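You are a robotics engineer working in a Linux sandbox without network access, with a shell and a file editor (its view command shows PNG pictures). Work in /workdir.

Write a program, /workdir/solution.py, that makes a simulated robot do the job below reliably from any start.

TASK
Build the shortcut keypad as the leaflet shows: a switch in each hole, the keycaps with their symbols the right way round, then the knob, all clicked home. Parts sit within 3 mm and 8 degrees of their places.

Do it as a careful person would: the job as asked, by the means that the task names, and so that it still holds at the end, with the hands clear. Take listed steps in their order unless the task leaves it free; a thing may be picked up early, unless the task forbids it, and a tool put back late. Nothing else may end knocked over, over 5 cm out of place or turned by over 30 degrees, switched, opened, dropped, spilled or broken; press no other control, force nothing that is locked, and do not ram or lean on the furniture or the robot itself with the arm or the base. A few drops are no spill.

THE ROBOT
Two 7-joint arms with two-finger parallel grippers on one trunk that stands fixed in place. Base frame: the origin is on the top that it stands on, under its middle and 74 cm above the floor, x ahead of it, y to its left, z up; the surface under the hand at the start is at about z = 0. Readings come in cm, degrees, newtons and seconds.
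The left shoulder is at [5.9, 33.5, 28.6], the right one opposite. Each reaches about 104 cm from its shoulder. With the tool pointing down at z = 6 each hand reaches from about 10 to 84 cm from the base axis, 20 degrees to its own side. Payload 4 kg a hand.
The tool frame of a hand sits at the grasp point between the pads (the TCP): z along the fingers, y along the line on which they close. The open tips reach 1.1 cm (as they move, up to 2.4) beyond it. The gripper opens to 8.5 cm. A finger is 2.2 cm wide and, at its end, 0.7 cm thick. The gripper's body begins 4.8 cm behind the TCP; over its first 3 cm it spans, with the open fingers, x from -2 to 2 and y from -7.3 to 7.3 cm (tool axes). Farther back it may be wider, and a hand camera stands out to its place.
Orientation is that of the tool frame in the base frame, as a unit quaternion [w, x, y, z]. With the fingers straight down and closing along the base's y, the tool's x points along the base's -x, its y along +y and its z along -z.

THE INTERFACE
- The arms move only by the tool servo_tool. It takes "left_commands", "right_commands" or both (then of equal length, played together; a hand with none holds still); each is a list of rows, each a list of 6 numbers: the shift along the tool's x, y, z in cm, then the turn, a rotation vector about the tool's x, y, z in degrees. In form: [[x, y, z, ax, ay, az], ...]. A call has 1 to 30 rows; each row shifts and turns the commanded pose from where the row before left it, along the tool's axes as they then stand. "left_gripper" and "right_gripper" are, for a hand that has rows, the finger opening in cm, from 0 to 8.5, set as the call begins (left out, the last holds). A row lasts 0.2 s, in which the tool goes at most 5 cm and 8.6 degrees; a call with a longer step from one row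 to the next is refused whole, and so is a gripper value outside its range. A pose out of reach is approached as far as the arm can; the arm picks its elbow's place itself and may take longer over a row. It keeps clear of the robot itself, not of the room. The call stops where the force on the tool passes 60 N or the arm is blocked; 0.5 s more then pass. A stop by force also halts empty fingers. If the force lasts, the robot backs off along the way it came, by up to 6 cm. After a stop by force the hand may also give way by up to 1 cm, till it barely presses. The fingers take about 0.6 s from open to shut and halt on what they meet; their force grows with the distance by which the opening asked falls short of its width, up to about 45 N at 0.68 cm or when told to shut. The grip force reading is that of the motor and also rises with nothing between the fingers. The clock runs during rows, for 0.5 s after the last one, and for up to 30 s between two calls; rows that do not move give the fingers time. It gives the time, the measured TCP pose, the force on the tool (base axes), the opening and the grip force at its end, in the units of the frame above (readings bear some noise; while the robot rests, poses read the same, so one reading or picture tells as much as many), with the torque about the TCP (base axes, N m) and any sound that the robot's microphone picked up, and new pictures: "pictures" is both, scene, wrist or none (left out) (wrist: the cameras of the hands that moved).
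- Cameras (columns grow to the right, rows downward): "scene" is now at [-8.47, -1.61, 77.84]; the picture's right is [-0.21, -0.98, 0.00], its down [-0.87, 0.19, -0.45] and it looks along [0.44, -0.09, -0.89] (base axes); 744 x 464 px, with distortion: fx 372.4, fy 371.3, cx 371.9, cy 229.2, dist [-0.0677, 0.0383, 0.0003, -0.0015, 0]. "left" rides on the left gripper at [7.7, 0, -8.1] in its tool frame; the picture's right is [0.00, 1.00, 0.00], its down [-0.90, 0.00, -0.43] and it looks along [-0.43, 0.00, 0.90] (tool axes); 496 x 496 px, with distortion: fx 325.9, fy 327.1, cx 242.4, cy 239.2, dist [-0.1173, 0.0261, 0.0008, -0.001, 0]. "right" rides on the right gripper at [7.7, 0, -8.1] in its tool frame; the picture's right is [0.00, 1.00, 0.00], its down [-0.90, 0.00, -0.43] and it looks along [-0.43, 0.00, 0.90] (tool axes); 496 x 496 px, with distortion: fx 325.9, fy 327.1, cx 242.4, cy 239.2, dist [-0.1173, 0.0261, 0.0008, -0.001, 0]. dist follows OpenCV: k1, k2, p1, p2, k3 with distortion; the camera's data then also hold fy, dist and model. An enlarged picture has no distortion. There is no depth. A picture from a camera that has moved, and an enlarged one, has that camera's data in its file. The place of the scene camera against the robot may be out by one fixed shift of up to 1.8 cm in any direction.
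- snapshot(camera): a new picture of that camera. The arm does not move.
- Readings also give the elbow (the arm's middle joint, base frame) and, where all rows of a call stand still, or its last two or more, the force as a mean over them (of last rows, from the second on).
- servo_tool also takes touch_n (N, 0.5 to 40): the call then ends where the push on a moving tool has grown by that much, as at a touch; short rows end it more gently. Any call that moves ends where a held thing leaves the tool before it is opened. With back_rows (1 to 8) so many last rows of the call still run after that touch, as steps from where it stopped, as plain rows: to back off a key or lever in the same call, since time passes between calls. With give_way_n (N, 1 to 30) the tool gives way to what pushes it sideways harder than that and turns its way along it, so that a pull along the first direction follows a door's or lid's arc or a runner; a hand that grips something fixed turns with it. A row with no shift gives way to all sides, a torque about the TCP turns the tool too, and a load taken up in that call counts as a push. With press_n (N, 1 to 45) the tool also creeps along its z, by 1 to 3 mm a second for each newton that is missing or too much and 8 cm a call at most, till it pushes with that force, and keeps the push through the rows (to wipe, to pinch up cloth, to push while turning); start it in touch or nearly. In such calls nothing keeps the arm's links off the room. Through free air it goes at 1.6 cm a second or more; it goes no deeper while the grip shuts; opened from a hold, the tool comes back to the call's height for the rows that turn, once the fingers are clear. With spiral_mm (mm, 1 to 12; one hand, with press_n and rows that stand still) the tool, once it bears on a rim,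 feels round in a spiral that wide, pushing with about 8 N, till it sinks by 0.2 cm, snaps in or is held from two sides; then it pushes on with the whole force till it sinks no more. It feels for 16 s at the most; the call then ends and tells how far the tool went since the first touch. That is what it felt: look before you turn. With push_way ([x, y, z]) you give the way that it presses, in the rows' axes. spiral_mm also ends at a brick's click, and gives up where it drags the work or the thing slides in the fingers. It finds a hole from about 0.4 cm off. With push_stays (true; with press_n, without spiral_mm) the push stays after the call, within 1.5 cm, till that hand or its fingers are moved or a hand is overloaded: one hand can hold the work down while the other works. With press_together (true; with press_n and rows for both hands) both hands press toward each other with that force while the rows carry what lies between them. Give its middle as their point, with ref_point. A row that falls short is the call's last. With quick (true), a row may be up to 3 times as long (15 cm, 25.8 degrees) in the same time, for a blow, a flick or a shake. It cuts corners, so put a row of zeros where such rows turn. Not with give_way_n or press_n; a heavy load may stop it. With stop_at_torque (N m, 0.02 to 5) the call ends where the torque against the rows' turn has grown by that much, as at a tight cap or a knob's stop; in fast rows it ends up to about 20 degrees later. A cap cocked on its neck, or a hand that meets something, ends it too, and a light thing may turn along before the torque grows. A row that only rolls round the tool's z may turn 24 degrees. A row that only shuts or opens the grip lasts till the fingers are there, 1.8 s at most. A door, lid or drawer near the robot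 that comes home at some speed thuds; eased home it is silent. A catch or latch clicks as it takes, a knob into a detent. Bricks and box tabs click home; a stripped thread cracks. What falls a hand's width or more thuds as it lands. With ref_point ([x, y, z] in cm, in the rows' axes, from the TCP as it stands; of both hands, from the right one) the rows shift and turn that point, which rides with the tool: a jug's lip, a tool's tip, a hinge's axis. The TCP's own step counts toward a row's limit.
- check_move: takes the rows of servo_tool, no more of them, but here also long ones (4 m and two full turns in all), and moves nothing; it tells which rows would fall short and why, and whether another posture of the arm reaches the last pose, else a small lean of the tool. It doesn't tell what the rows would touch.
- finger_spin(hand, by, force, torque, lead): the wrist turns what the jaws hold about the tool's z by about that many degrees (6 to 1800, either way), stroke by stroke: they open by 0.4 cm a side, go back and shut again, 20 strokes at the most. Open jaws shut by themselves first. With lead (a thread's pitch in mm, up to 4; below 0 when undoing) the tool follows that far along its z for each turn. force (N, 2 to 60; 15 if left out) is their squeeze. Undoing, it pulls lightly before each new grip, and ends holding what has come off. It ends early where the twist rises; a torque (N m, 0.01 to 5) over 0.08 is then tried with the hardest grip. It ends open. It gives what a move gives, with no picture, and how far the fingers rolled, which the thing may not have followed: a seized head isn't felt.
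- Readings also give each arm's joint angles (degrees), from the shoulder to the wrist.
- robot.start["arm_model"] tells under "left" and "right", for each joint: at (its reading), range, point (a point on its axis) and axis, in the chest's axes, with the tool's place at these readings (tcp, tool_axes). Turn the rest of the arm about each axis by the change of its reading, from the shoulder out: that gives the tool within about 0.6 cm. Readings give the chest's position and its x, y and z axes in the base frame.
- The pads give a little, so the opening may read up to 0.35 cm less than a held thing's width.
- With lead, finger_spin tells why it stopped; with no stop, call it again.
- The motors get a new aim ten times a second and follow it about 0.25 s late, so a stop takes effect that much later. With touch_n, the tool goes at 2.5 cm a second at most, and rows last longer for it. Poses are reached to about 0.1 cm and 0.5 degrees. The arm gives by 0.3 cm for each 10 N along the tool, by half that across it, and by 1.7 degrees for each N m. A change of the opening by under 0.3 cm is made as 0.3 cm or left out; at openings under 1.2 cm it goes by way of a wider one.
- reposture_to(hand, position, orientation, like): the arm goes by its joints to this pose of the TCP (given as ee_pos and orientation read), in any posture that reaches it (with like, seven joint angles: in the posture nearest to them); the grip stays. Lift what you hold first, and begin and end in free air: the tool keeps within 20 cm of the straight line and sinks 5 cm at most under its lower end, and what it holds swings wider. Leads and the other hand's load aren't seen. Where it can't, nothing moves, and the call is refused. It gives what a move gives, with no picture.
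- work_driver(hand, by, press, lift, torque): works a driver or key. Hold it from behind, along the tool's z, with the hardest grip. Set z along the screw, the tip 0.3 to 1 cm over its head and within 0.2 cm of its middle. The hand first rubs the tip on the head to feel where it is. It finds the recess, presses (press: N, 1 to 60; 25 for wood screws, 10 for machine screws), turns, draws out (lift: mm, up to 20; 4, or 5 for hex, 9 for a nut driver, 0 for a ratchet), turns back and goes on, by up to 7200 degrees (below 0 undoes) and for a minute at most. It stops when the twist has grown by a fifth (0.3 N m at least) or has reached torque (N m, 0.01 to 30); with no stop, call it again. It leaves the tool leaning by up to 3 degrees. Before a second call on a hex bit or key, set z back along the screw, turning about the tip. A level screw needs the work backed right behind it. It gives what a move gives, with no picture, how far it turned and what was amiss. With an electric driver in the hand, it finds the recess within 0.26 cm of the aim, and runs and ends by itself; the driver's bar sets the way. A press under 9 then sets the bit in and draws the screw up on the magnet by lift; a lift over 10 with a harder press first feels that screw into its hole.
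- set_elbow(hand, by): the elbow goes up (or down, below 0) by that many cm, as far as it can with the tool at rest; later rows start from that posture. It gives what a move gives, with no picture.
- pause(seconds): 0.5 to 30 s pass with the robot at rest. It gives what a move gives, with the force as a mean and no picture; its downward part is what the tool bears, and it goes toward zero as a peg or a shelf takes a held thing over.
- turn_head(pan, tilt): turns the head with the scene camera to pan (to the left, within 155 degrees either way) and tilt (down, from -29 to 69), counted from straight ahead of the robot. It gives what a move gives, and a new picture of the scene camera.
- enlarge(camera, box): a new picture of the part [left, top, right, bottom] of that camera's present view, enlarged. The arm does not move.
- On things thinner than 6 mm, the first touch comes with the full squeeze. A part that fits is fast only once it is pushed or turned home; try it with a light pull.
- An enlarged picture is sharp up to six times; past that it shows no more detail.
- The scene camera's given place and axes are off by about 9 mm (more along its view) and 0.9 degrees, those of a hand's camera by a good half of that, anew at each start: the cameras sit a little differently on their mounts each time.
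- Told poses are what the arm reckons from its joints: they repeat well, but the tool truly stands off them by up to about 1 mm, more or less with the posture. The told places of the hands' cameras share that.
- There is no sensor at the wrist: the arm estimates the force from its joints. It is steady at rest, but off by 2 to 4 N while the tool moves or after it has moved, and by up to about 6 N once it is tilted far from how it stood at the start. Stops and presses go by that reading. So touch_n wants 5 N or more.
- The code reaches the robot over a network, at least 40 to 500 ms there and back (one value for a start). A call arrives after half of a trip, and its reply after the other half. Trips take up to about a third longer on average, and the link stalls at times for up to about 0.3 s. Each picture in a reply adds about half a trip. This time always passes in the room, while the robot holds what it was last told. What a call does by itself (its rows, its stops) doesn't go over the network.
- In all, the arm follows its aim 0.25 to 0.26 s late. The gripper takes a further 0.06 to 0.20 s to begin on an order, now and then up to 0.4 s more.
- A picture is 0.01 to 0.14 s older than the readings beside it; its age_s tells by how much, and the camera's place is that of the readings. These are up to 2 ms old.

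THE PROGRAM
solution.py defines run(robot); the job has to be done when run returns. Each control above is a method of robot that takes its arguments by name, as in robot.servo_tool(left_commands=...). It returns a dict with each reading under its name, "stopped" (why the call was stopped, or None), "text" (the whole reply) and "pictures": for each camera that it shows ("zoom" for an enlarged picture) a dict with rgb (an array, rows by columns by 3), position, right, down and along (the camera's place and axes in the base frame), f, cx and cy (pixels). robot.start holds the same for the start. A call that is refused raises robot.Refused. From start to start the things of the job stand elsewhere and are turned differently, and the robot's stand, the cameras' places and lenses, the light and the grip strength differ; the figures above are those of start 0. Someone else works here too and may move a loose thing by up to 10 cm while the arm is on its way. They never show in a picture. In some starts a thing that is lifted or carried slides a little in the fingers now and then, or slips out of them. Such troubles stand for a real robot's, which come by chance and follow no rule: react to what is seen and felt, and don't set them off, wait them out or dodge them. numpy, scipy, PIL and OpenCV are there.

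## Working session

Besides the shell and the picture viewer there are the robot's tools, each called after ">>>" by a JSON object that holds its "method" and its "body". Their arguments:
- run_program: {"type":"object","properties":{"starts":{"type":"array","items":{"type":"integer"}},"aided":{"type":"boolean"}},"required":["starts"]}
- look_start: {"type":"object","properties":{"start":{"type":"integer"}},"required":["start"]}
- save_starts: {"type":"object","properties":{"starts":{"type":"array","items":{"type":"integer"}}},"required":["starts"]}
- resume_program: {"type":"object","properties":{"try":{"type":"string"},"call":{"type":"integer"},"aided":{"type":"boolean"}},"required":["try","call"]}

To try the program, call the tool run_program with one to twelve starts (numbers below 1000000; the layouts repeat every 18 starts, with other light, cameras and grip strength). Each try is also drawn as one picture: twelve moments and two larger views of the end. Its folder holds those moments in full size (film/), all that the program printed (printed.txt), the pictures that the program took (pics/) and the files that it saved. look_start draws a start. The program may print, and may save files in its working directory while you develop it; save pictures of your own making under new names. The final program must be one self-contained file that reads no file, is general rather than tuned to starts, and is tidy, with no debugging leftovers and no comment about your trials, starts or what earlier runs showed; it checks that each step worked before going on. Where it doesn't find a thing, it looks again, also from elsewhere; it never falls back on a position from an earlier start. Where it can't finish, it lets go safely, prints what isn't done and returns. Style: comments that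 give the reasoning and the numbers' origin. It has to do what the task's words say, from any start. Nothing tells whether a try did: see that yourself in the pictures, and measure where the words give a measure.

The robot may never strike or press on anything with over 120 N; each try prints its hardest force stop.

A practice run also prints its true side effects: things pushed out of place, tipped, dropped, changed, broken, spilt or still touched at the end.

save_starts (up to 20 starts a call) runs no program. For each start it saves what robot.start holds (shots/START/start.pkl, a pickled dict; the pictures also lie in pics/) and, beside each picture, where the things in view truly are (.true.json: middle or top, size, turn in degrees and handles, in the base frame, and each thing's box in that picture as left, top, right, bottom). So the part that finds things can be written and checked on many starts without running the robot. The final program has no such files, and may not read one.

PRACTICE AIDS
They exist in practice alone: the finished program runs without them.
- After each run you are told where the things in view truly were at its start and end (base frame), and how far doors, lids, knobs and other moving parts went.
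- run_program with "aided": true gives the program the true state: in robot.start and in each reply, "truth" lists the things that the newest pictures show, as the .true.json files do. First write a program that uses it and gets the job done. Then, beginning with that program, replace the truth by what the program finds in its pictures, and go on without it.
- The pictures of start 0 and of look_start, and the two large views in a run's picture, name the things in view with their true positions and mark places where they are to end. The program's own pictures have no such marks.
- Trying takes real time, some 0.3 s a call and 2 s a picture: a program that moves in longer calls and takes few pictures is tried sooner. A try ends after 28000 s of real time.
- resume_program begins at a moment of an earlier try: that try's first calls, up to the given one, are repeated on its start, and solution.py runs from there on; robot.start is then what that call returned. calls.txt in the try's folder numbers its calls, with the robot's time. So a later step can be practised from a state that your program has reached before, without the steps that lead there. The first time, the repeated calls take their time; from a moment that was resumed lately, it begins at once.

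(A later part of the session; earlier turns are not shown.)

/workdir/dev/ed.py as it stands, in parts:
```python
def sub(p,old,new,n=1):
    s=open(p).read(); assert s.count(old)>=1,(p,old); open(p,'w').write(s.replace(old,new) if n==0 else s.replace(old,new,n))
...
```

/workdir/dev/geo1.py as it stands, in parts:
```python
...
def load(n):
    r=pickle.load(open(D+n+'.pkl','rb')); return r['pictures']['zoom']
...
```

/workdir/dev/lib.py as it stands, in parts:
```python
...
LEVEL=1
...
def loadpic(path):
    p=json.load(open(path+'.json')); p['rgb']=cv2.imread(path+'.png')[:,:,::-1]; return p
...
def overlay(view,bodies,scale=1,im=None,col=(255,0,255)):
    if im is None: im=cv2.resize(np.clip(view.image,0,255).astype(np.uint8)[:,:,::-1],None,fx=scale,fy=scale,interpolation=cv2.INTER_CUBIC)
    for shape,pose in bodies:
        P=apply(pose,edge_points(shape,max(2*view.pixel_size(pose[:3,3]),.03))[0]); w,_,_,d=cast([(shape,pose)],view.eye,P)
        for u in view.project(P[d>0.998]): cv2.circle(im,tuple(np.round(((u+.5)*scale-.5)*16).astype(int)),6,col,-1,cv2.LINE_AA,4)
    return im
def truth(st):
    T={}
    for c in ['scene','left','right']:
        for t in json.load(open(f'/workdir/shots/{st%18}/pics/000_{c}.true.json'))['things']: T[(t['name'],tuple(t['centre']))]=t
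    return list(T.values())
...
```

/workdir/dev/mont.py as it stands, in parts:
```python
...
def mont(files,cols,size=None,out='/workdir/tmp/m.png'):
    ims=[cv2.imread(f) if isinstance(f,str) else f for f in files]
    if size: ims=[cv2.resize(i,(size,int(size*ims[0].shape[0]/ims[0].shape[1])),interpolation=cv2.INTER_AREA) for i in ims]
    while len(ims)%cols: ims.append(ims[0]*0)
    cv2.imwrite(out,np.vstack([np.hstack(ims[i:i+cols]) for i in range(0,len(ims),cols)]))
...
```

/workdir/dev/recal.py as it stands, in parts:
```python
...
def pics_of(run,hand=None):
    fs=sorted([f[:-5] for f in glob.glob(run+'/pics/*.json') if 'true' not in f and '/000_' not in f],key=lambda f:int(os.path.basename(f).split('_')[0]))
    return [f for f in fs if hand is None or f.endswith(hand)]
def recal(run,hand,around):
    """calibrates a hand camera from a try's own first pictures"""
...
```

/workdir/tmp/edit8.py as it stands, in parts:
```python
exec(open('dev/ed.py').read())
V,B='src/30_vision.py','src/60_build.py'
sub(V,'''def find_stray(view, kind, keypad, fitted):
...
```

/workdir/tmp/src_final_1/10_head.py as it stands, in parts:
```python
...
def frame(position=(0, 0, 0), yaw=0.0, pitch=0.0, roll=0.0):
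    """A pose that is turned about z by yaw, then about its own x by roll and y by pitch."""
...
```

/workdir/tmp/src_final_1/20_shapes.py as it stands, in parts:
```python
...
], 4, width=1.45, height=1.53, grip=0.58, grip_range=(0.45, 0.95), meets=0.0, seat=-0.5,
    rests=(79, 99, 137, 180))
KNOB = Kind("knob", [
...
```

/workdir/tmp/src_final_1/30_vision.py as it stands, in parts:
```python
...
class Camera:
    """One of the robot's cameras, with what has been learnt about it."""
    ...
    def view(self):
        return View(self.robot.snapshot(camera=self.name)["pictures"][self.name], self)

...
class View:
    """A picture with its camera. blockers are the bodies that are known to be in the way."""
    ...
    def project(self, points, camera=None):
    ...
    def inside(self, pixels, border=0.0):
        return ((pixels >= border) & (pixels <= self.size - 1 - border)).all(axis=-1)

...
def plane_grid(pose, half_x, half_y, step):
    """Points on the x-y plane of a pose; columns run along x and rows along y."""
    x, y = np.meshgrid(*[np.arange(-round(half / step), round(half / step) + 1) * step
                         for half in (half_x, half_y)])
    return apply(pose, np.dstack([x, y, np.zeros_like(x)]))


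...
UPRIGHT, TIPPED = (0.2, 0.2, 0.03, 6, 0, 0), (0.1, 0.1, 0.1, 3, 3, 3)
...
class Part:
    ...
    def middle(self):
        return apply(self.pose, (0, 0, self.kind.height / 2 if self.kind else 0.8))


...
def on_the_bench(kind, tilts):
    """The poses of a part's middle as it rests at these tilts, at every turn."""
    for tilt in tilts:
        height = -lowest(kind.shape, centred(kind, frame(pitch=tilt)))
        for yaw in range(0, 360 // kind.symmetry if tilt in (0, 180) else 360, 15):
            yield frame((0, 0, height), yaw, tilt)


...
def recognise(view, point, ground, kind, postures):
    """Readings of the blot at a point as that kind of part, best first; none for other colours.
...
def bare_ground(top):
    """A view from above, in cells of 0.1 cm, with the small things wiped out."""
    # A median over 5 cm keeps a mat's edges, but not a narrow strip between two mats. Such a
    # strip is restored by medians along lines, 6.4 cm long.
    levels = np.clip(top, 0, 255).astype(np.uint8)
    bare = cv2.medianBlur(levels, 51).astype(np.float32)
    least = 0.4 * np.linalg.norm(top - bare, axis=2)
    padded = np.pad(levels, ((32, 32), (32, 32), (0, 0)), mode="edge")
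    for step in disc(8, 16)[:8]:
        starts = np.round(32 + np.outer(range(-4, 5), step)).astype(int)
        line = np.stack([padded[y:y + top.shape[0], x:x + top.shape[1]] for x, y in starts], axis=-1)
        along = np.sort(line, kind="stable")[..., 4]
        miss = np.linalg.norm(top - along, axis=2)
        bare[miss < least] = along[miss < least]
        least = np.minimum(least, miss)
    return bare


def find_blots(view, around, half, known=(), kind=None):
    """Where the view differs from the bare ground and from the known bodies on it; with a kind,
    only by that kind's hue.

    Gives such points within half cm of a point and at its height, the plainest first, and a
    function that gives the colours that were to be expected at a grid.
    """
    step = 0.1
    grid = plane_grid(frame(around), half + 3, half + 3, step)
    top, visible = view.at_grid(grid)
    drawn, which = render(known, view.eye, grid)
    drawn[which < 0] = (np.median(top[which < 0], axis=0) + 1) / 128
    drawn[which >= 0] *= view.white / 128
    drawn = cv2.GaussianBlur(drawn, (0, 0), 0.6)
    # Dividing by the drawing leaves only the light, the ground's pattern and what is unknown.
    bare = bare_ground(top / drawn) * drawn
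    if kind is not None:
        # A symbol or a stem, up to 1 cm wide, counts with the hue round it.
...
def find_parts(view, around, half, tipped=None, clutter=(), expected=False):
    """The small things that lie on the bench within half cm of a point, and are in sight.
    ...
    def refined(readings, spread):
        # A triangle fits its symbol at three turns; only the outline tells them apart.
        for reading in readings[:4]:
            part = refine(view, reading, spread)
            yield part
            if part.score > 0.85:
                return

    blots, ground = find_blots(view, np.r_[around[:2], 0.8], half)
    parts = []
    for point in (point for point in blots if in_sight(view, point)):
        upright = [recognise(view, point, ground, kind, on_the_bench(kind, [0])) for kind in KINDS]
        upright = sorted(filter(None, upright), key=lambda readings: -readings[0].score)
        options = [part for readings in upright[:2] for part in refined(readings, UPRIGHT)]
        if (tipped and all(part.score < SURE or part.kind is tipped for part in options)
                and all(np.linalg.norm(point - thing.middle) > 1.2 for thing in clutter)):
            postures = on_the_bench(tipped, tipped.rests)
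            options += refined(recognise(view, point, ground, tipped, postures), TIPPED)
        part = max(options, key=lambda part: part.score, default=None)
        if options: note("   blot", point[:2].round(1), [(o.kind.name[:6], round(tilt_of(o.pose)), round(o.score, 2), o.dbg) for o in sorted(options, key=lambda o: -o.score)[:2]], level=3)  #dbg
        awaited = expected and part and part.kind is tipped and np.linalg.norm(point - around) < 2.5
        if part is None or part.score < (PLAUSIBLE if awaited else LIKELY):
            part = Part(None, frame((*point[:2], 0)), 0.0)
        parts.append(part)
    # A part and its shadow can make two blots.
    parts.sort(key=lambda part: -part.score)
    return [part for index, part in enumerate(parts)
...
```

```bash
cd /workdir && cat dev/build.py dev/inject_swing.py dev/tipped_eval.py dev/tipped_set.py dev/recal.py dev/survey_test.py dev/lib.py dev/ed.py
```

```text
import glob,sys
src=''.join(open(f).read() for f in sorted(glob.glob('/workdir/src/[0-9]*.py')))
if 'final' in sys.argv:
    src=''.join(l for l in src.splitlines(True) if not l.rstrip().endswith('#dbg'))
else:
    src+='''

import time as _time, traceback as _tb
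_LOG=open('log.txt','w'); _T0=_time.time()
def note(*a,level=1):
    if level<3: print('%5.0f'%(_time.time()-_T0)+('~' if level>1 else ' '),*['(%.2f %.2f %.2f | %.1f %.1f %.1f)'%(*x[:3,3],*angles_of(x)) if getattr(x,'shape',None)==(4,4) else x for x in a],file=_LOG,flush=True)
_run=run
def run(robot):
    np.set_printoptions(suppress=True,linewidth=200)
    try: _run(robot)
    except BaseException:
        note('CRASH',_tb.format_exc()); print('CRASH')
    note('END cpu',_time.process_time())
'''
for mode in sys.argv[1:]:
    if mode!='final': src+=open(f'/workdir/dev/inject_{mode}.py').read()
open('/workdir/solution.py','w').write(src.rstrip('\n')+'\n')
compile(src,'s','exec')


# practice only: tips a switch over and rights it, again and again
SHOTS=True
def _shot(arm,tag):
    if not SHOTS: return
    v=arm.view(enlarged=True); im=v.picture['rgb']; h,w=im.shape[:2]
    cv2.imwrite(f'{tag}.png',cv2.resize(np.asarray(im)[:,:,::-1],(300,300),interpolation=cv2.INTER_AREA))
def _build(self):
    self.prepare(); place=HOLES[0]
    part=min(self.known(SWITCH),key=lambda p:apart(p.pose,self.keypad))
    others=[p for p in self.known(SWITCH) if p is not part]
    for p in others: p.kind=None; p.pose=frame((*p.pose[:2,3],0)); p.score=0
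    spot=part.middle
    def only(near):
        ks=self.known(SWITCH)
        if not ks: return None
        best=min(ks,key=lambda p:np.linalg.norm(p.middle-near))
        for p in ks:
            if p is not best: p.kind=None; p.pose=frame((*p.pose[:2,3],0)); p.score=0
        return best
    for n in range(26):
        try:
            part=only(spot)
            if part is None:
                self.look_closer(Part(SWITCH,frame((*spot[:2],0)),1)); part=only(spot)
            if part is None or np.linalg.norm(part.middle-spot)>5: note('LOST'); return
            lean=tilt_of(part.pose)
            if lean<10:
                def tip(arm,part,place):
                    return self.relays(arm,part,place,[(g,-40,self.awkwardness(arm,g,part),0.0) for g,_ in grips(part,(48,))])
                plan=self.choose(self.arms,[part],place,[tip])
                self.go(plan.arm,plan.lookout,plan.opening)
                self.take_stock(plan.arm.view(),part.middle,4,None,expected=True); part=only(part.middle)
                plan=self.choose([plan.arm],[part],place,[tip])
                self.pick(plan); spot=apply(plan.release@plan.arm.load[1],(0,0,.7)); self.set_down(plan.arm,plan.release)
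                p=only(spot); note('TIPPED',p and round(tilt_of(p.pose)))
                continue
            plan=self.approach(SWITCH,place); arm=plan.arm; lean=tilt_of(plan.part.pose)
            self.pick(plan); _shot(arm,f's{n:02d}_a')
            kind,held=arm.load; spot=apply(plan.release@held,(0,0,.7))
            self.go(arm,raised(plan.release,CARRY)); _shot(arm,f's{n:02d}_b'); g0=arm.gap
            arm.sink(7,briskly=CARRY-1.0,slowly=1.6); _shot(arm,f's{n:02d}_c')
            note('  down',arm.pose,'part low',round(lowest(kind.shape,arm.pose@held),2),'tip low',round(lowest(finger_shape(arm.gap),arm.pose),2),g0,arm.gap,arm.reading('force'))
            arm.set_gap(min(max(arm.gap,1.4)+0.65,8.5)); _shot(arm,f's{n:02d}_d'); arm.load=None
            arm.move_near(raised(arm.pose,6)); self.astray=False
            self.travel(arm,tool_pose((*spot[:2],9),yaw_of(arm.pose)))
            self.take_stock(arm.view(),spot,6,kind,expected=True); p=only(spot)
            note('SWING',n,'from',round(lean),'tilts',round(angles_of(plan.grip)[1]%360-180),round(angles_of(plan.release)[1]%360-180),'->',p and (round(tilt_of(p.pose)),round(p.score,2),(p.middle-spot).round(1)))
        except MISHAPS as m:
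            note('TROUBLE',repr(m)); self.recover(SWITCH); self.astray=False
Builder.build=_build
exec(open('dev/recal.py').read()); LEVEL=0
S=pickle.load(open('tmp/tip_a.pkl','rb'))+pickle.load(open('tmp/tip_b.pkl','rb'))
ims=[]
for f,mount,tint,white,P in S:
    if '108' in f: continue
    c=Camera(None,'x'); c.mount,c.tint,c.white=mount,tint,white
    v=View(loadpic(f),c); t=time.time()
    r=find_parts(v,P,2.5,SWITCH,expected=True); p=r[0]
    print(f[14:].replace('/pics',''),p.kind and (round(tilt_of(p.pose)),round(np.degrees(np.arctan2(p.pose[1,2],p.pose[0,2]))),round(p.score,2),p.dbg,p.middle.round(2).tolist()),'%.1fs'%(time.time()-t),flush=True)
    x,y=v.project(p.middle).round().astype(int)
    im=overlay(v,[(p.kind.shape,p.pose)] if p.kind else [],4)[4*(y-27):4*(y+27),4*(x-27):4*(x+27)].copy()
    cv2.putText(im,f[14:].replace('/pics','').split('_')[0]+' %d %.2f'%(tilt_of(p.pose),p.score),(2,14),0,.5,(255,255,255),1); ims.append(im)
mont(ims,9,out=sys.argv[1])
exec(open('dev/recal.py').read()); LEVEL=0
# close looks in which the thing at mid-picture is no upright part
out=[]
for run in sys.argv[2:]:
    st=int(run.split('start')[1]); K0=[t for t in truth(st) if 'keypad' in t['name']][0]['centre']
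    if st==4002: K0=(50.4,-13.1)
    fs=pics_of(run); z=next(i for i,f in enumerate(fs) if f.endswith('zoom'))
    C={h:recal(run,h,K0) for h in ('left','right')}
    for i,f in enumerate(fs[z:],z):
        h=f.split('_')[-1]
        if h not in C or fs[i-1].endswith('zoom') and json.load(open(fs[i-1]+'.json'))['position'][2]<50: continue
        c,K,_=C[h]; v=View(loadpic(f),c); P=v.at_height(v.eye+v.pose[:3,2],0.8)
        if v.eye[2]>23 or room_between([P],[(KEYPAD_BLOCK,K)])<2: continue
        blots,ground=find_blots(v,P,2.5)
        if not blots: continue
        r=find_parts(v,P,2.5)
        if r and r[0].score<SURE:
            out.append((f,c,P)); print(f,r[0].kind and r[0].kind.name,round(r[0].score,2),flush=True)
pickle.dump([(f,c.mount,c.tint,c.white,P) for f,c,P in out],open(sys.argv[1],'wb'))
exec(open('dev/lib.py').read())
def pics_of(run,hand=None):
    fs=sorted([f[:-5] for f in glob.glob(run+'/pics/*.json') if 'true' not in f and '/000_' not in f],key=lambda f:int(os.path.basename(f).split('_')[0]))
    return [f for f in fs if hand is None or f.endswith(hand)]
def recal(run,hand,around):
    """calibrates a hand camera from a try's own first pictures"""
    fs=pics_of(run); z=next(i for i,f in enumerate(fs) if f.endswith('zoom'))
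    fs=[f for f in fs[:z] if f.endswith(hand)][-5:]
    c=Camera(None,hand); S=[]
    for f in fs:
        v=View(loadpic(f),c); p=find_keypad(v,np.r_[around[:2],1.6],5,[],LOOSELY)
        if p is not None: S.append((v,p))
    seen=frame((*S[0][1][:2,3],1.6),yaw_of(S[0][1]))
    K,sup=calibrate(c,S,seen,(2,2,5))
    return c,K,sup
exec(open('dev/lib.py').read())
# regression of the first survey of runs: scores of the true parts, false parts, unknown things
for run in sys.argv[1:]:
    C=cams(run); st=int(run.split('start')[1]); txt=open(run+'/log.txt').read()
    m=re.findall(r'leaflet \[(.*?)\]',txt)[-1].split(); stand=frame((float(m[0]),float(m[1]),0),float(m[2]))
    m=re.search(r'calibrate scene.*\[\s*([\d.]+)\.?\]',txt); C['scene'].white=float(m[1]) if m else 220
    Z=[f[:-5] for f in sorted(glob.glob(run+'/pics/*_zoom.json'),key=lambda f:int(os.path.basename(f).split('_')[0])) if json.load(open(f))['position'][2]>50][1:10]
    W=Workplace.__new__(Workplace); W.loose=[]; W.clutter=[]; W.fitted=[]; W.stand=stand; W.keypad=C['K']
    t=time.time()
    for f,(x,y) in zip(Z,itertools.product((13,42,71),(-31,0,31))): W.take_stock(View(loadpic(f),C['scene']),np.array([x,y,.8]),16)
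    P=[p for p in W.loose if p.kind]; T=[t_ for t_ in truth(st) if 'key' in t_['name'] and 'keypad' not in t_['name'] or 'knob' in t_['name']]
    false=[(p.kind.name,p.middle[:2].round(),round(p.score,2)) for p in P if min(np.linalg.norm(p.middle[:2]-t_["centre"][:2]) for t_ in T)>1 and p.kind.name[:3] not in "kno tea ora pur"]
    print(run,len(P),'of',len(T),'low',[(p.kind.name[:3],round(p.score,2)) for p in sorted(P,key=lambda p:p.score)[:4]],'false',false,'unknown',len(W.loose)-len(P),round(time.time()-t),'s')
import glob,pickle,json,time,sys,os
LEVEL=1
def note(*a,level=1):
    if level<=LEVEL: print(*[(x[:3,3].round(2),angles_of(x).round(1)) if getattr(x,'shape',None)==(4,4) else x for x in a])
for f in sorted(glob.glob('/workdir/src/[1-8]*.py')): exec(compile(open(f).read(),f,'exec'))
sys.path.insert(0,'/workdir/dev')
from mont import mont
def lens(c=None):
    m=np.eye(4)
    if c is not None: m[:3,3]=c[:3]; m[:3,:3]=Rotation.from_rotvec(c[3:6],degrees=True).as_matrix()
    c=Camera(None,'x'); c.mount=m; return c
def loadpic(path):
    p=json.load(open(path+'.json')); p['rgb']=cv2.imread(path+'.png')[:,:,::-1]; return p
def tool_of(r,h):
    q=r[h+'_orientation']; T=frame(r[h+'_ee_pos']); T[:3,:3]=Rotation.from_quat([*q[1:],q[0]]).as_matrix(); return T
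def overlay(view,bodies,scale=1,im=None,col=(255,0,255)):
    if im is None: im=cv2.resize(np.clip(view.image,0,255).astype(np.uint8)[:,:,::-1],None,fx=scale,fy=scale,interpolation=cv2.INTER_CUBIC)
    for shape,pose in bodies:
        P=apply(pose,edge_points(shape,max(2*view.pixel_size(pose[:3,3]),.03))[0]); w,_,_,d=cast([(shape,pose)],view.eye,P)
        for u in view.project(P[d>0.998]): cv2.circle(im,tuple(np.round(((u+.5)*scale-.5)*16).astype(int)),6,col,-1,cv2.LINE_AA,4)
    return im
def truth(st):
    T={}
    for c in ['scene','left','right']:
        for t in json.load(open(f'/workdir/shots/{st%18}/pics/000_{c}.true.json'))['things']: T[(t['name'],tuple(t['centre']))]=t
    return list(T.values())
import re
def cams(run):
    C={}
    for l in open(run+'/log.txt'):
        m=re.search(r'calibrate (\w+) \d+ \[(.*?)\] rms px \S+ \[(.*?)\] (\S+)',l)
        if m:
            c=Camera(None,m[1]); c.mount=nudge(np.array(m[2].split(),float)); c.tint=np.array(m[3].split(),float); c.zero=float(m[4]); C[m[1]]=c
        m=re.search(r'  keypad \((.*?)\|(.*?)\)',l)
        if m and 'K' not in C or m and 'scene' not in C: C['K']=frame(np.array(m[1].split(),float),float(m[2].split()[0]))
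    return C
def sub(p,old,new,n=1):
    s=open(p).read(); assert s.count(old)>=1,(p,old); open(p,'w').write(s.replace(old,new) if n==0 else s.replace(old,new,n))
def between(p,a,b,new):
    s=open(p).read(); i=s.index(a); j=s.index(b,i) if b else len(s); open(p,'w').write(s[:i]+new+s[j:])
```

```bash
cd /workdir && cat tmp/t.py; cat > tmp/obl.py <<'EOF'
exec(open('dev/recal.py').read()); LEVEL=0
run='runs/032_start8018'
K0=[t for t in truth(8018) if 'keypad' in t['name']][0]['centre']
c,K,sup=recal(run,'right',K0)
pickle.dump((c.mount,c.tint,c.white),open('tmp/obl.pkl','wb'))
P=np.array([11.9,-28.7,0.8])
for f in pics_of(run,'right'):
    v=View(loadpic(f),c)
    px=v.project(P)
    if v.inside(px,30) and np.linalg.norm(v.eye-P)<30:
        st=np.linalg.norm(v.eye-P)/(v.eye[2]-P[2])
        r=[p for p in find_parts(v,P,3,expected=True)]
        print(f,round(st,2),round(np.linalg.norm(v.eye-P),1),[(p.kind and p.kind.name,round(p.score,2),p.middle.round(1).tolist()) for p in r],flush=True)
EOF
python tmp/obl.py
```

```text
exec(open('dev/recal.py').read())
run='runs/032_start12015'
for hand,names in (('right',['302_right','667_right']),('left',['457_left','461_left','643_left','649_left'])):
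    LEVEL=0
    c,K,sup=recal(run,hand,(21.6,-4.3)); print(hand,K[:3,3].round(2),sup,c.white)
    if hand=='right':
        v=View(loadpic(run+'/pics/302_right'),c); P=v.at_height(v.eye+v.pose[:3,2],0.8); print(P)
    for n in names:
        v=View(loadpic(run+'/pics/'+n),c); LEVEL=3
        print(n,v.project(P).round())
        r=find_parts(v,P,3,SWITCH,expected=True)
        print([(p.kind and p.kind.name,p.middle.round(1).tolist(),round(tilt_of(p.pose)),round(np.degrees(np.arctan2(p.pose[1,2],p.pose[0,2]))),round(p.score,2)) for p in r])
        if n in('457_left',):
            top,bare,heat=find_blots.dbg; print(heat.max())
            im=np.hstack([top[...,::-1],bare[...,::-1],np.dstack([heat*500]*3)]).clip(0,255).astype(np.uint8)
            cv2.imwrite(f'tmp/m.png',cv2.resize(im,None,fx=4,fy=4))
runs/032_start8018/pics/910_right 2.01 18.2 [(None, 0.0, [11.6, -28.5, 0.8])]
runs/032_start8018/pics/912_right 2.01 18.2 [(None, 0.0, [11.6, -28.5, 0.8])]
runs/032_start8018/pics/916_right 1.45 21.8 [('green keycap', 0.77, [11.9, -28.8, 0.6])]
runs/032_start8018/pics/1328_right 2.02 18.1 [(None, 0.0, [11.6, -28.6, 0.8])]
runs/032_start8018/pics/1330_right 2.02 18.1 [(None, 0.0, [11.6, -28.6, 0.8])]
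runs/032_start8018/pics/1334_right 1.45 21.8 [('green keycap', 0.77, [11.8, -28.8, 0.6])]
runs/032_start8018/pics/1742_right 2.0 18.2 [(None, 0.0, [11.5, -28.6, 0.8])]
runs/032_start8018/pics/1744_right 2.0 18.2 [(None, 0.0, [11.5, -28.6, 0.8])]
runs/032_start8018/pics/1749_right 1.45 21.8 [('green keycap', 0.77, [11.9, -28.8, 0.6])]
runs/032_start8018/pics/2160_right 2.01 18.2 [(None, 0.0, [11.6, -28.5, 0.8])]
runs/032_start8018/pics/2162_right 2.01 18.2 [(None, 0.0, [11.6, -28.6, 0.8])]
runs/032_start8018/pics/2166_right 1.45 21.9 [('green keycap', 0.76, [11.9, -28.8, 0.6])]
```

```bash
cd /workdir && cat > tmp/edit10.py <<'EOF'
exec(open('dev/ed.py').read())
sub('src/30_vision.py','''    step = 0.1
    grid = plane_grid(frame(around), half + 3, half + 3, step)
''','''    # Seen at a slant, a part covers more ground, and the cells have to grow with it.
    slant = np.linalg.norm(view.eye - around) / (view.eye[2] - around[2])
    step = 0.1 * np.clip(slant / 1.4, 1, 2)
    grid = plane_grid(frame(around), half + 30 * step, half + 30 * step, step)
''')
sub('src/30_vision.py','''"""A view from above, in cells of 0.1 cm, with the small things wiped out."""''','''"""A view from above, in cells of about 0.1 cm, with the small things wiped out."""''')
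EOF
python tmp/edit10.py; sed -i 's/^c,K,sup=recal.*$/c=Camera(None,"x"); c.mount,c.tint,c.white=pickle.load(open("tmp\/obl.pkl","rb"))/; /^pickle.dump/d' tmp/obl.py; python tmp/obl.py; grep -n "find_blots(" src/*.py
```

```text
runs/032_start8018/pics/910_right 2.01 18.2 [(None, 0.0, [12.3, -28.0, 0.8])]
runs/032_start8018/pics/912_right 2.01 18.2 [(None, 0.0, [12.3, -28.0, 0.8])]
runs/032_start8018/pics/916_right 1.45 21.8 [('green keycap', 0.77, [11.9, -28.8, 0.6])]
runs/032_start8018/pics/1328_right 2.02 18.1 [('green keycap', 0.69, [11.9, -28.8, 0.6])]
runs/032_start8018/pics/1330_right 2.02 18.1 [('green keycap', 0.7, [11.9, -28.8, 0.6])]
runs/032_start8018/pics/1334_right 1.45 21.8 [('green keycap', 0.77, [11.8, -28.8, 0.6])]
runs/032_start8018/pics/1742_right 2.0 18.2 [('green keycap', 0.69, [11.8, -28.8, 0.6])]
runs/032_start8018/pics/1744_right 2.0 18.2 [('green keycap', 0.7, [11.8, -28.8, 0.6])]
runs/032_start8018/pics/1749_right 1.45 21.8 [('green keycap', 0.77, [11.9, -28.8, 0.6])]
runs/032_start8018/pics/2160_right 2.01 18.2 [('green keycap', 0.69, [11.9, -28.8, 0.6])]
runs/032_start8018/pics/2162_right 2.01 18.2 [('green keycap', 0.7, [11.9, -28.8, 0.6])]
runs/032_start8018/pics/2166_right 1.45 21.9 [('green keycap', 0.76, [11.9, -28.8, 0.6])]
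src/30_vision.py:517:def find_blots(view, around, half, known=(), kind=None):
src/30_vision.py:568:    blots, ground = find_blots(view, np.r_[around[:2], 0.8], half)
src/30_vision.py:598:    blots, ground = find_blots(view, keypad[:3, 3], 11, built, kind)
```

```bash
cd /workdir && cat > tmp/obl2.py <<'EOF'
exec(open('dev/recal.py').read()); LEVEL=3
run='runs/032_start8018'
c=Camera(None,"x"); c.mount,c.tint,c.white=pickle.load(open("tmp/obl.pkl","rb"))
P=np.array([11.9,-28.7,0.8]); ims=[]
for n in ('910','1328','916'):
    v=View(loadpic(f'{run}/pics/{n}_right'),c)
    r=find_parts(v,P,3,expected=True)
    top,bare,heat=find_blots.dbg
    x,y=v.project(P).round().astype(int)
    im=overlay(v,[(p.kind.shape,p.pose) for p in r if p.kind],4)[4*(y-45):4*(y+45),4*(x-45):4*(x+45)].copy()
    ims+= [im]+[cv2.resize(a.clip(0,255).astype(np.uint8),(360,360)) for a in (top[...,::-1],bare[...,::-1],np.dstack([heat*500]*3))]
mont(ims,4,out='tmp/m.png')
EOF
python tmp/obl2.py
```

```text
   blot [ 12.3 -28. ] [('green ', 0, 0.67, (0.39, 0.93, [0.68, 0.63, 0.6, 0.63])), ('green ', 0, 0.66, (0.39, 0.91, [0.68, 0.63, 0.6, 0.62]))]
   blot [ 12.  -28.1] [('green ', 0, 0.69, (0.44, 0.94, [0.69, 0.64, 0.61, 0.64])), ('green ', 0, 0.69, (0.44, 0.94, [0.69, 0.64, 0.61, 0.64]))]
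   blot [ 11.6 -28.5] [('green ', 0, 0.77, (0.55, 0.97, [0.8, 0.73, 0.69, 0.73])), ('green ', 0, 0.76, (0.52, 0.96, [0.8, 0.74, 0.69, 0.73]))]
```

View /workdir/tmp/m.png

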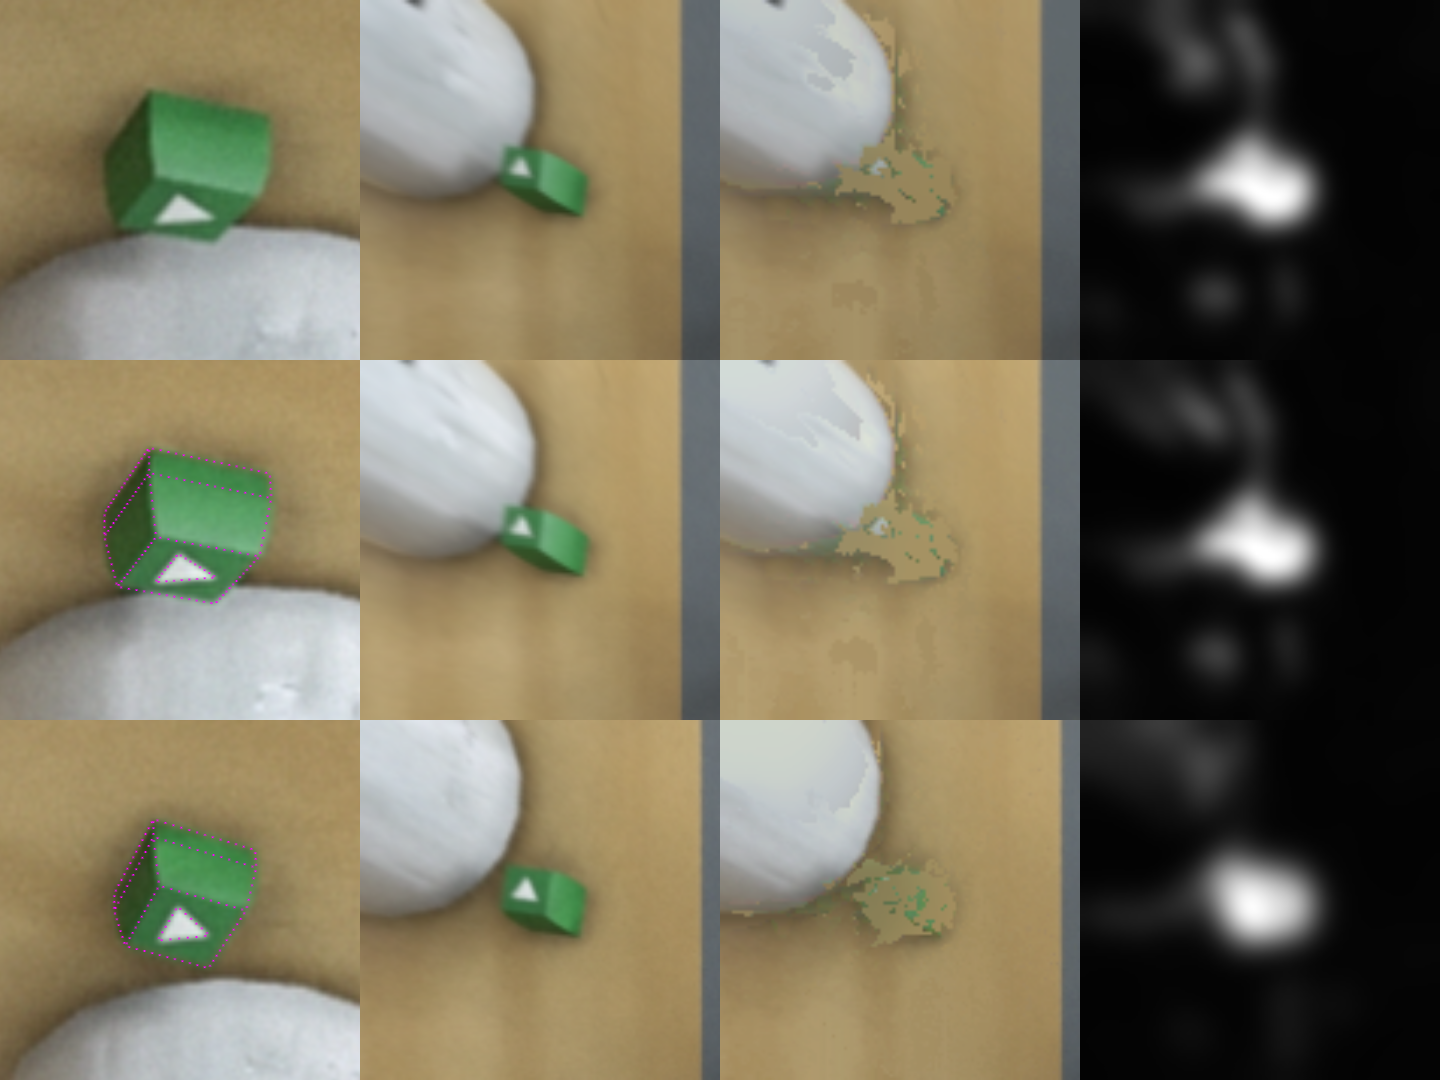

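```bash
cd /workdir && sed -i 's/find_parts(v,P,3,expected=True)/find_parts(v,P,3,CAPS[1],expected=True)/; s/p.middle.round(1).tolist())/p.middle.round(1).tolist(),round(tilt_of(p.pose)),round(yaw_of(p.pose)))/' tmp/obl.py && python tmp/obl.py; python dev/tipped_eval.py tmp/m1.png > tmp/tip_old.txt; cat tmp/tip_old.txt
```

```text
runs/032_start8018/pics/910_right 2.01 18.2 [('green keycap', 0.67, [11.9, -28.8, 0.6], 0, -82)]
runs/032_start8018/pics/912_right 2.01 18.2 [('green keycap', 0.67, [11.9, -28.8, 0.6], 0, -82)]
runs/032_start8018/pics/916_right 1.45 21.8 [('green keycap', 0.77, [11.9, -28.8, 0.6], 0, -82)]
runs/032_start8018/pics/1328_right 2.02 18.1 [('green keycap', 0.69, [11.9, -28.8, 0.6], 0, -82)]
runs/032_start8018/pics/1330_right 2.02 18.1 [('green keycap', 0.7, [11.9, -28.8, 0.6], 0, -82)]
runs/032_start8018/pics/1334_right 1.45 21.8 [('green keycap', 0.77, [11.8, -28.8, 0.6], 0, -82)]
runs/032_start8018/pics/1742_right 2.0 18.2 [('green keycap', 0.69, [11.8, -28.8, 0.6], 0, -83)]
runs/032_start8018/pics/1744_right 2.0 18.2 [('green keycap', 0.7, [11.8, -28.8, 0.6], 0, -83)]
runs/032_start8018/pics/1749_right 1.45 21.8 [('green keycap', 0.77, [11.9, -28.8, 0.6], 0, -82)]
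runs/032_start8018/pics/2160_right 2.01 18.2 [('green keycap', 0.69, [11.9, -28.8, 0.6], 0, -82)]
runs/032_start8018/pics/2162_right 2.01 18.2 [('green keycap', 0.7, [11.9, -28.8, 0.6], 0, -82)]
runs/032_start8018/pics/2166_right 1.45 21.9 [('green keycap', 0.76, [11.9, -28.8, 0.6], 0, -82)]
218/487_left (101, 17, 0.85, (0.75, 0.84, [0.96]), [34.64, -10.84, 0.75]) 0.4s
805/459_left (100, -13, 0.79, (0.68, 0.74, [0.94]), [36.1, 1.52, 0.73]) 0.3s
805/485_left (137, 179, 0.61, (0.78, 0.88, [0.17]), [46.28, -4.03, 0.7]) 0.4s
805/497_left (140, 179, 0.84, (0.64, 0.93, [0.96]), [46.08, -4.1, 0.73]) 0.4s
805/523_left (99, -90, 0.75, (0.62, 0.69, [0.93]), [39.6, -11.25, 0.74]) 0.3s
805/532_right (99, -89, 0.76, (0.68, 0.68, [0.92]), [39.4, -11.15, 0.73]) 0.3s
914/284_right (102, -118, 0.92, (0.8, 0.97, [0.97]), [40.98, 6.11, 0.74]) 0.3s
914/424_left (0, -55, 0.75, (0.56, 0.78, [0.91]), [13.47, -12.57, 0.77]) 0.3s
914/459_left (99, -119, 0.79, (0.67, 0.77, [0.92]), [40.68, 6.11, 0.75]) 0.3s
914/476_left (100, -89, 0.8, (0.7, 0.76, [0.93]), [36.05, -8.61, 0.71]) 0.3s
914/481_left (99, -89, 0.77, (0.73, 0.65, [0.93]), [36.05, -8.68, 0.75]) 0.3s
1114/301_right (101, -30, 0.86, (0.82, 0.82, [0.96]), [52.12, -13.57, 0.73]) 0.3s
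1114/454_right (101, -29, 0.85, (0.81, 0.76, [0.96]), [52.13, -13.59, 0.72]) 0.3s
1114/480_right None 0.4s
1114/485_right (179, -102, 0.65, (0.76, 0.94, [0.24]), [56.44, -12.68, 0.77]) 0.4s
1114/511_right (101, -167, 0.91, (0.82, 0.93, [0.98]), [37.0, -2.05, 0.73]) 0.4s
1114/527_left (137, 45, 0.6, (0.67, 0.97, [0.15]), [24.3, 2.28, 0.7]) 0.4s
1114/553_left (101, 48, 0.9, (0.78, 0.94, [0.97]), [35.03, -7.12, 0.71]) 0.4s
1114/558_left (100, -166, 0.83, (0.68, 0.88, [0.94]), [36.9, -1.98, 0.72]) 0.3s
1114/632_right (100, 55, 0.8, (0.71, 0.76, [0.94]), [35.1, -7.19, 0.73]) 0.3s
4002/543_right (141, 71, 0.92, (0.8, 1.0, [0.96]), [33.86, -15.33, 0.68]) 0.4s
4002/630_right (78, 106, 0.91, (0.76, 0.99, [0.98]), [47.32, -21.29, 0.85]) 0.3s
7014/311_right (101, -77, 0.92, (0.81, 0.98, [0.97]), [44.2, -18.76, 0.73]) 0.3s
7014/497_right (100, -77, 0.83, (0.71, 0.82, [0.95]), [44.22, -18.81, 0.73]) 0.3s
7014/522_right (180, -7, 0.61, (0.78, 0.76, [0.28]), [56.31, -13.92, 0.77]) 0.4s
7014/527_right (180, 47, 0.67, (0.77, 1.0, [0.24]), [56.28, -13.67, 0.8]) 0.4s
7014/552_right (101, 92, 0.88, (0.81, 0.86, [0.97]), [56.17, -8.66, 0.72]) 0.3s
7014/560_right (100, 94, 0.86, (0.75, 0.89, [0.95]), [56.14, -8.62, 0.72]) 0.2s
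12015/302_right (100, 44, 0.66, (0.51, 0.56, [0.91]), [27.29, 4.78, 0.75]) 0.4s
12015/409_right (0, 76, 0.76, (0.47, 0.85, [0.96]), [8.77, 6.26, 0.77]) 0.3s
12015/411_right (0, 73, 0.76, (0.47, 0.87, [0.95]), [8.77, 6.26, 0.77]) 0.3s
12015/457_left None 0.4s
12015/667_right (138, 45, 0.65, (0.69, 0.49, [0.77]), [26.94, 4.42, 0.7]) 0.4s
```

```bash
cd /workdir && cat > tmp/edit11.py <<'EOF'
exec(open('dev/ed.py').read())
sub('src/30_vision.py','''            postures = on_the_bench(tipped, tipped.rests)
            options += refined(recognise(view, point, ground, tipped, postures), TIPPED)
''','''            # A blank face fits at every turn, and would crowd out the other ways to lie.
            for rest in tipped.rests:
                postures = on_the_bench(tipped, [rest])
                options += refined(recognise(view, point, ground, tipped, postures), TIPPED)
''')
EOF
python tmp/edit11.py; python dev/tipped_eval.py tmp/m1.png > tmp/tip_new.txt; paste -d'\n' tmp/tip_old.txt tmp/tip_new.txt | awk 'NR%2{a=$0;next}{x=a;y=$0;sub(/ [0-9.]+s$/,"",x);sub(/ [0-9.]+s$/,"",y); if(x!=y)print a"\n"$0"\n"}'
```

```text
12015/457_left None 0.4s
12015/457_left (100, 45, 0.73, (0.69, 0.54, [0.96]), [27.39, 4.6, 0.74]) 0.5s
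```

View /workdir/tmp/m1.png

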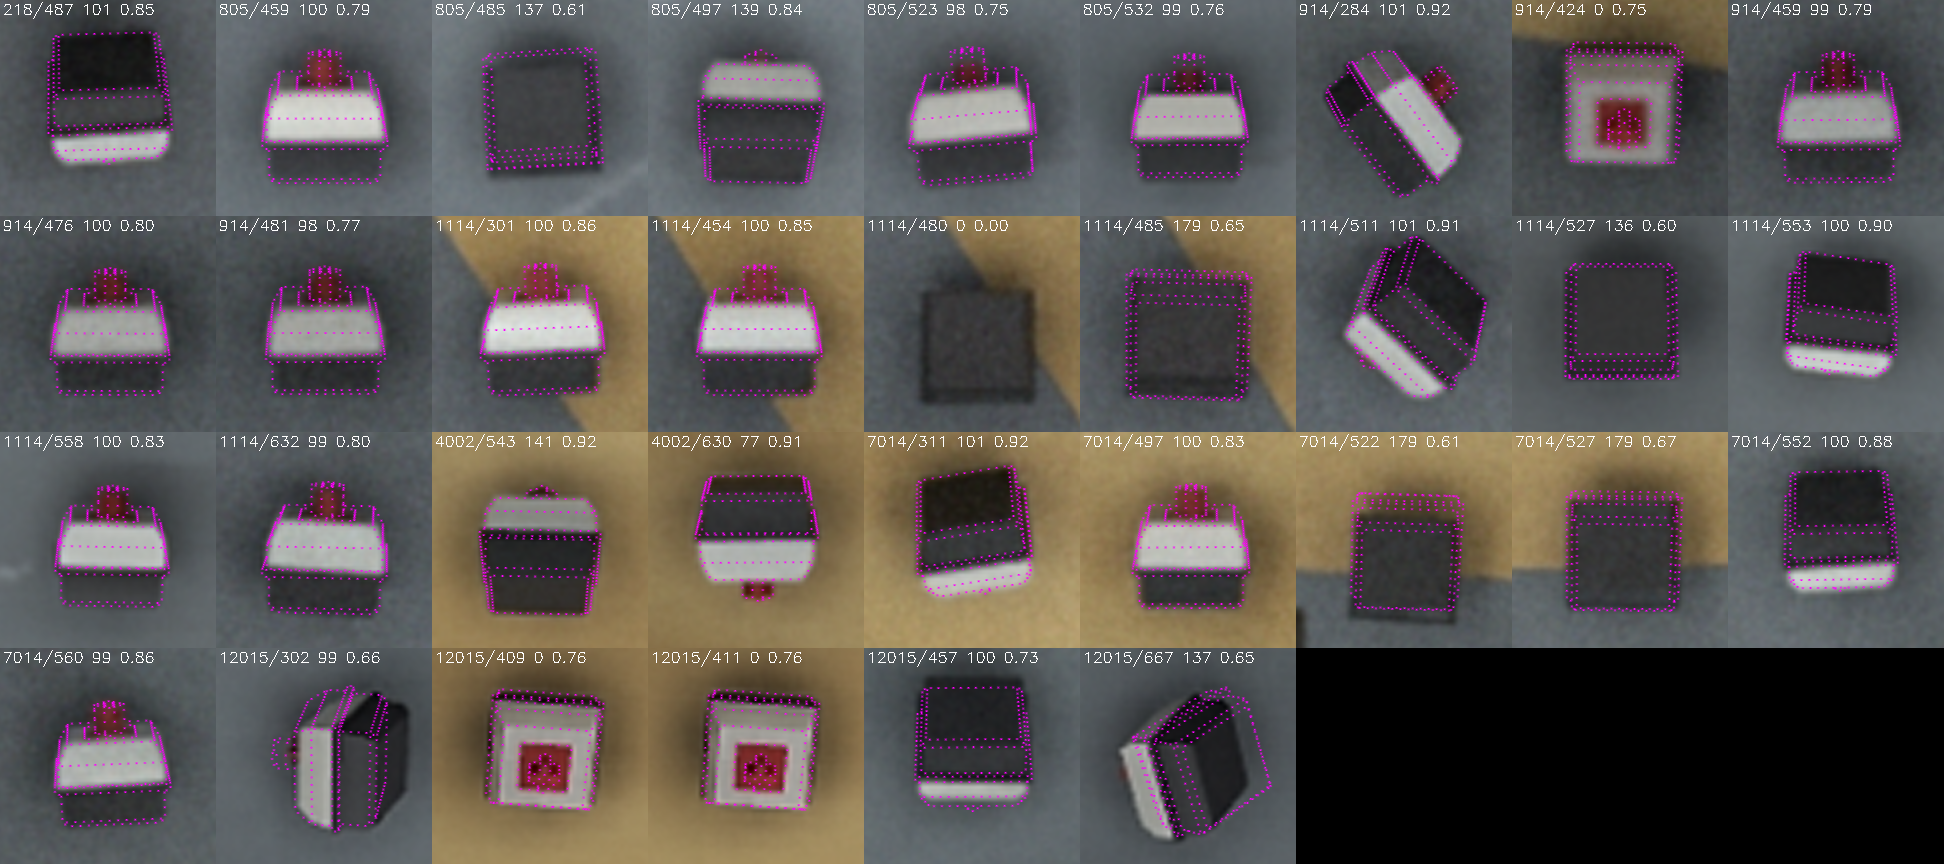

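```bash
cd /workdir && sed -i 's/rests=(79, 99, 137, 180))/rests=(79, 99, 116, 137, 180))/' src/20_shapes.py && python dev/tipped_eval.py tmp/m1.png > tmp/tip_new.txt; paste -d'\n' tmp/tip_old.txt tmp/tip_new.txt | awk 'NR%2{a=$0;next}{x=a;y=$0;sub(/ [0-9.]+s$/,"",x);sub(/ [0-9.]+s$/,"",y); if(x!=y)print a"\n"$0"\n"}'
```

```text
805/485_left (137, 179, 0.61, (0.78, 0.88, [0.17]), [46.28, -4.03, 0.7]) 0.4s
805/485_left (116, 179, 0.65, (0.45, 0.75, [0.76]), [45.9, -4.0, 0.72]) 0.6s

805/532_right (99, -89, 0.76, (0.68, 0.68, [0.92]), [39.4, -11.15, 0.73]) 0.3s
805/532_right (114, -89, 0.82, (0.63, 0.88, [0.95]), [39.4, -10.96, 0.72]) 0.5s

914/481_left (99, -89, 0.77, (0.73, 0.65, [0.93]), [36.05, -8.68, 0.75]) 0.3s
914/481_left (113, -88, 0.79, (0.7, 0.71, [0.95]), [36.05, -8.5, 0.75]) 0.5s

1114/454_right (101, -29, 0.85, (0.81, 0.76, [0.96]), [52.13, -13.59, 0.72]) 0.3s
1114/454_right (111, -29, 0.85, (0.77, 0.82, [0.96]), [52.06, -13.54, 0.77]) 0.5s

7014/527_right (180, 47, 0.67, (0.77, 1.0, [0.24]), [56.28, -13.67, 0.8]) 0.4s
7014/527_right (117, 89, 0.73, (0.53, 0.83, [0.85]), [56.29, -13.23, 0.74]) 0.7s

12015/302_right (100, 44, 0.66, (0.51, 0.56, [0.91]), [27.29, 4.78, 0.75]) 0.4s
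12015/302_right (115, 44, 0.9, (0.76, 0.99, [0.96]), [27.12, 4.67, 0.75]) 0.6s

12015/457_left None 0.4s
12015/457_left (114, 44, 0.92, (0.83, 0.97, [0.98]), [27.27, 4.49, 0.75]) 0.6s

12015/667_right (138, 45, 0.65, (0.69, 0.49, [0.77]), [26.94, 4.42, 0.7]) 0.4s
12015/667_right (116, 44, 0.92, (0.82, 0.99, [0.96]), [27.1, 4.65, 0.72]) 0.6s
```

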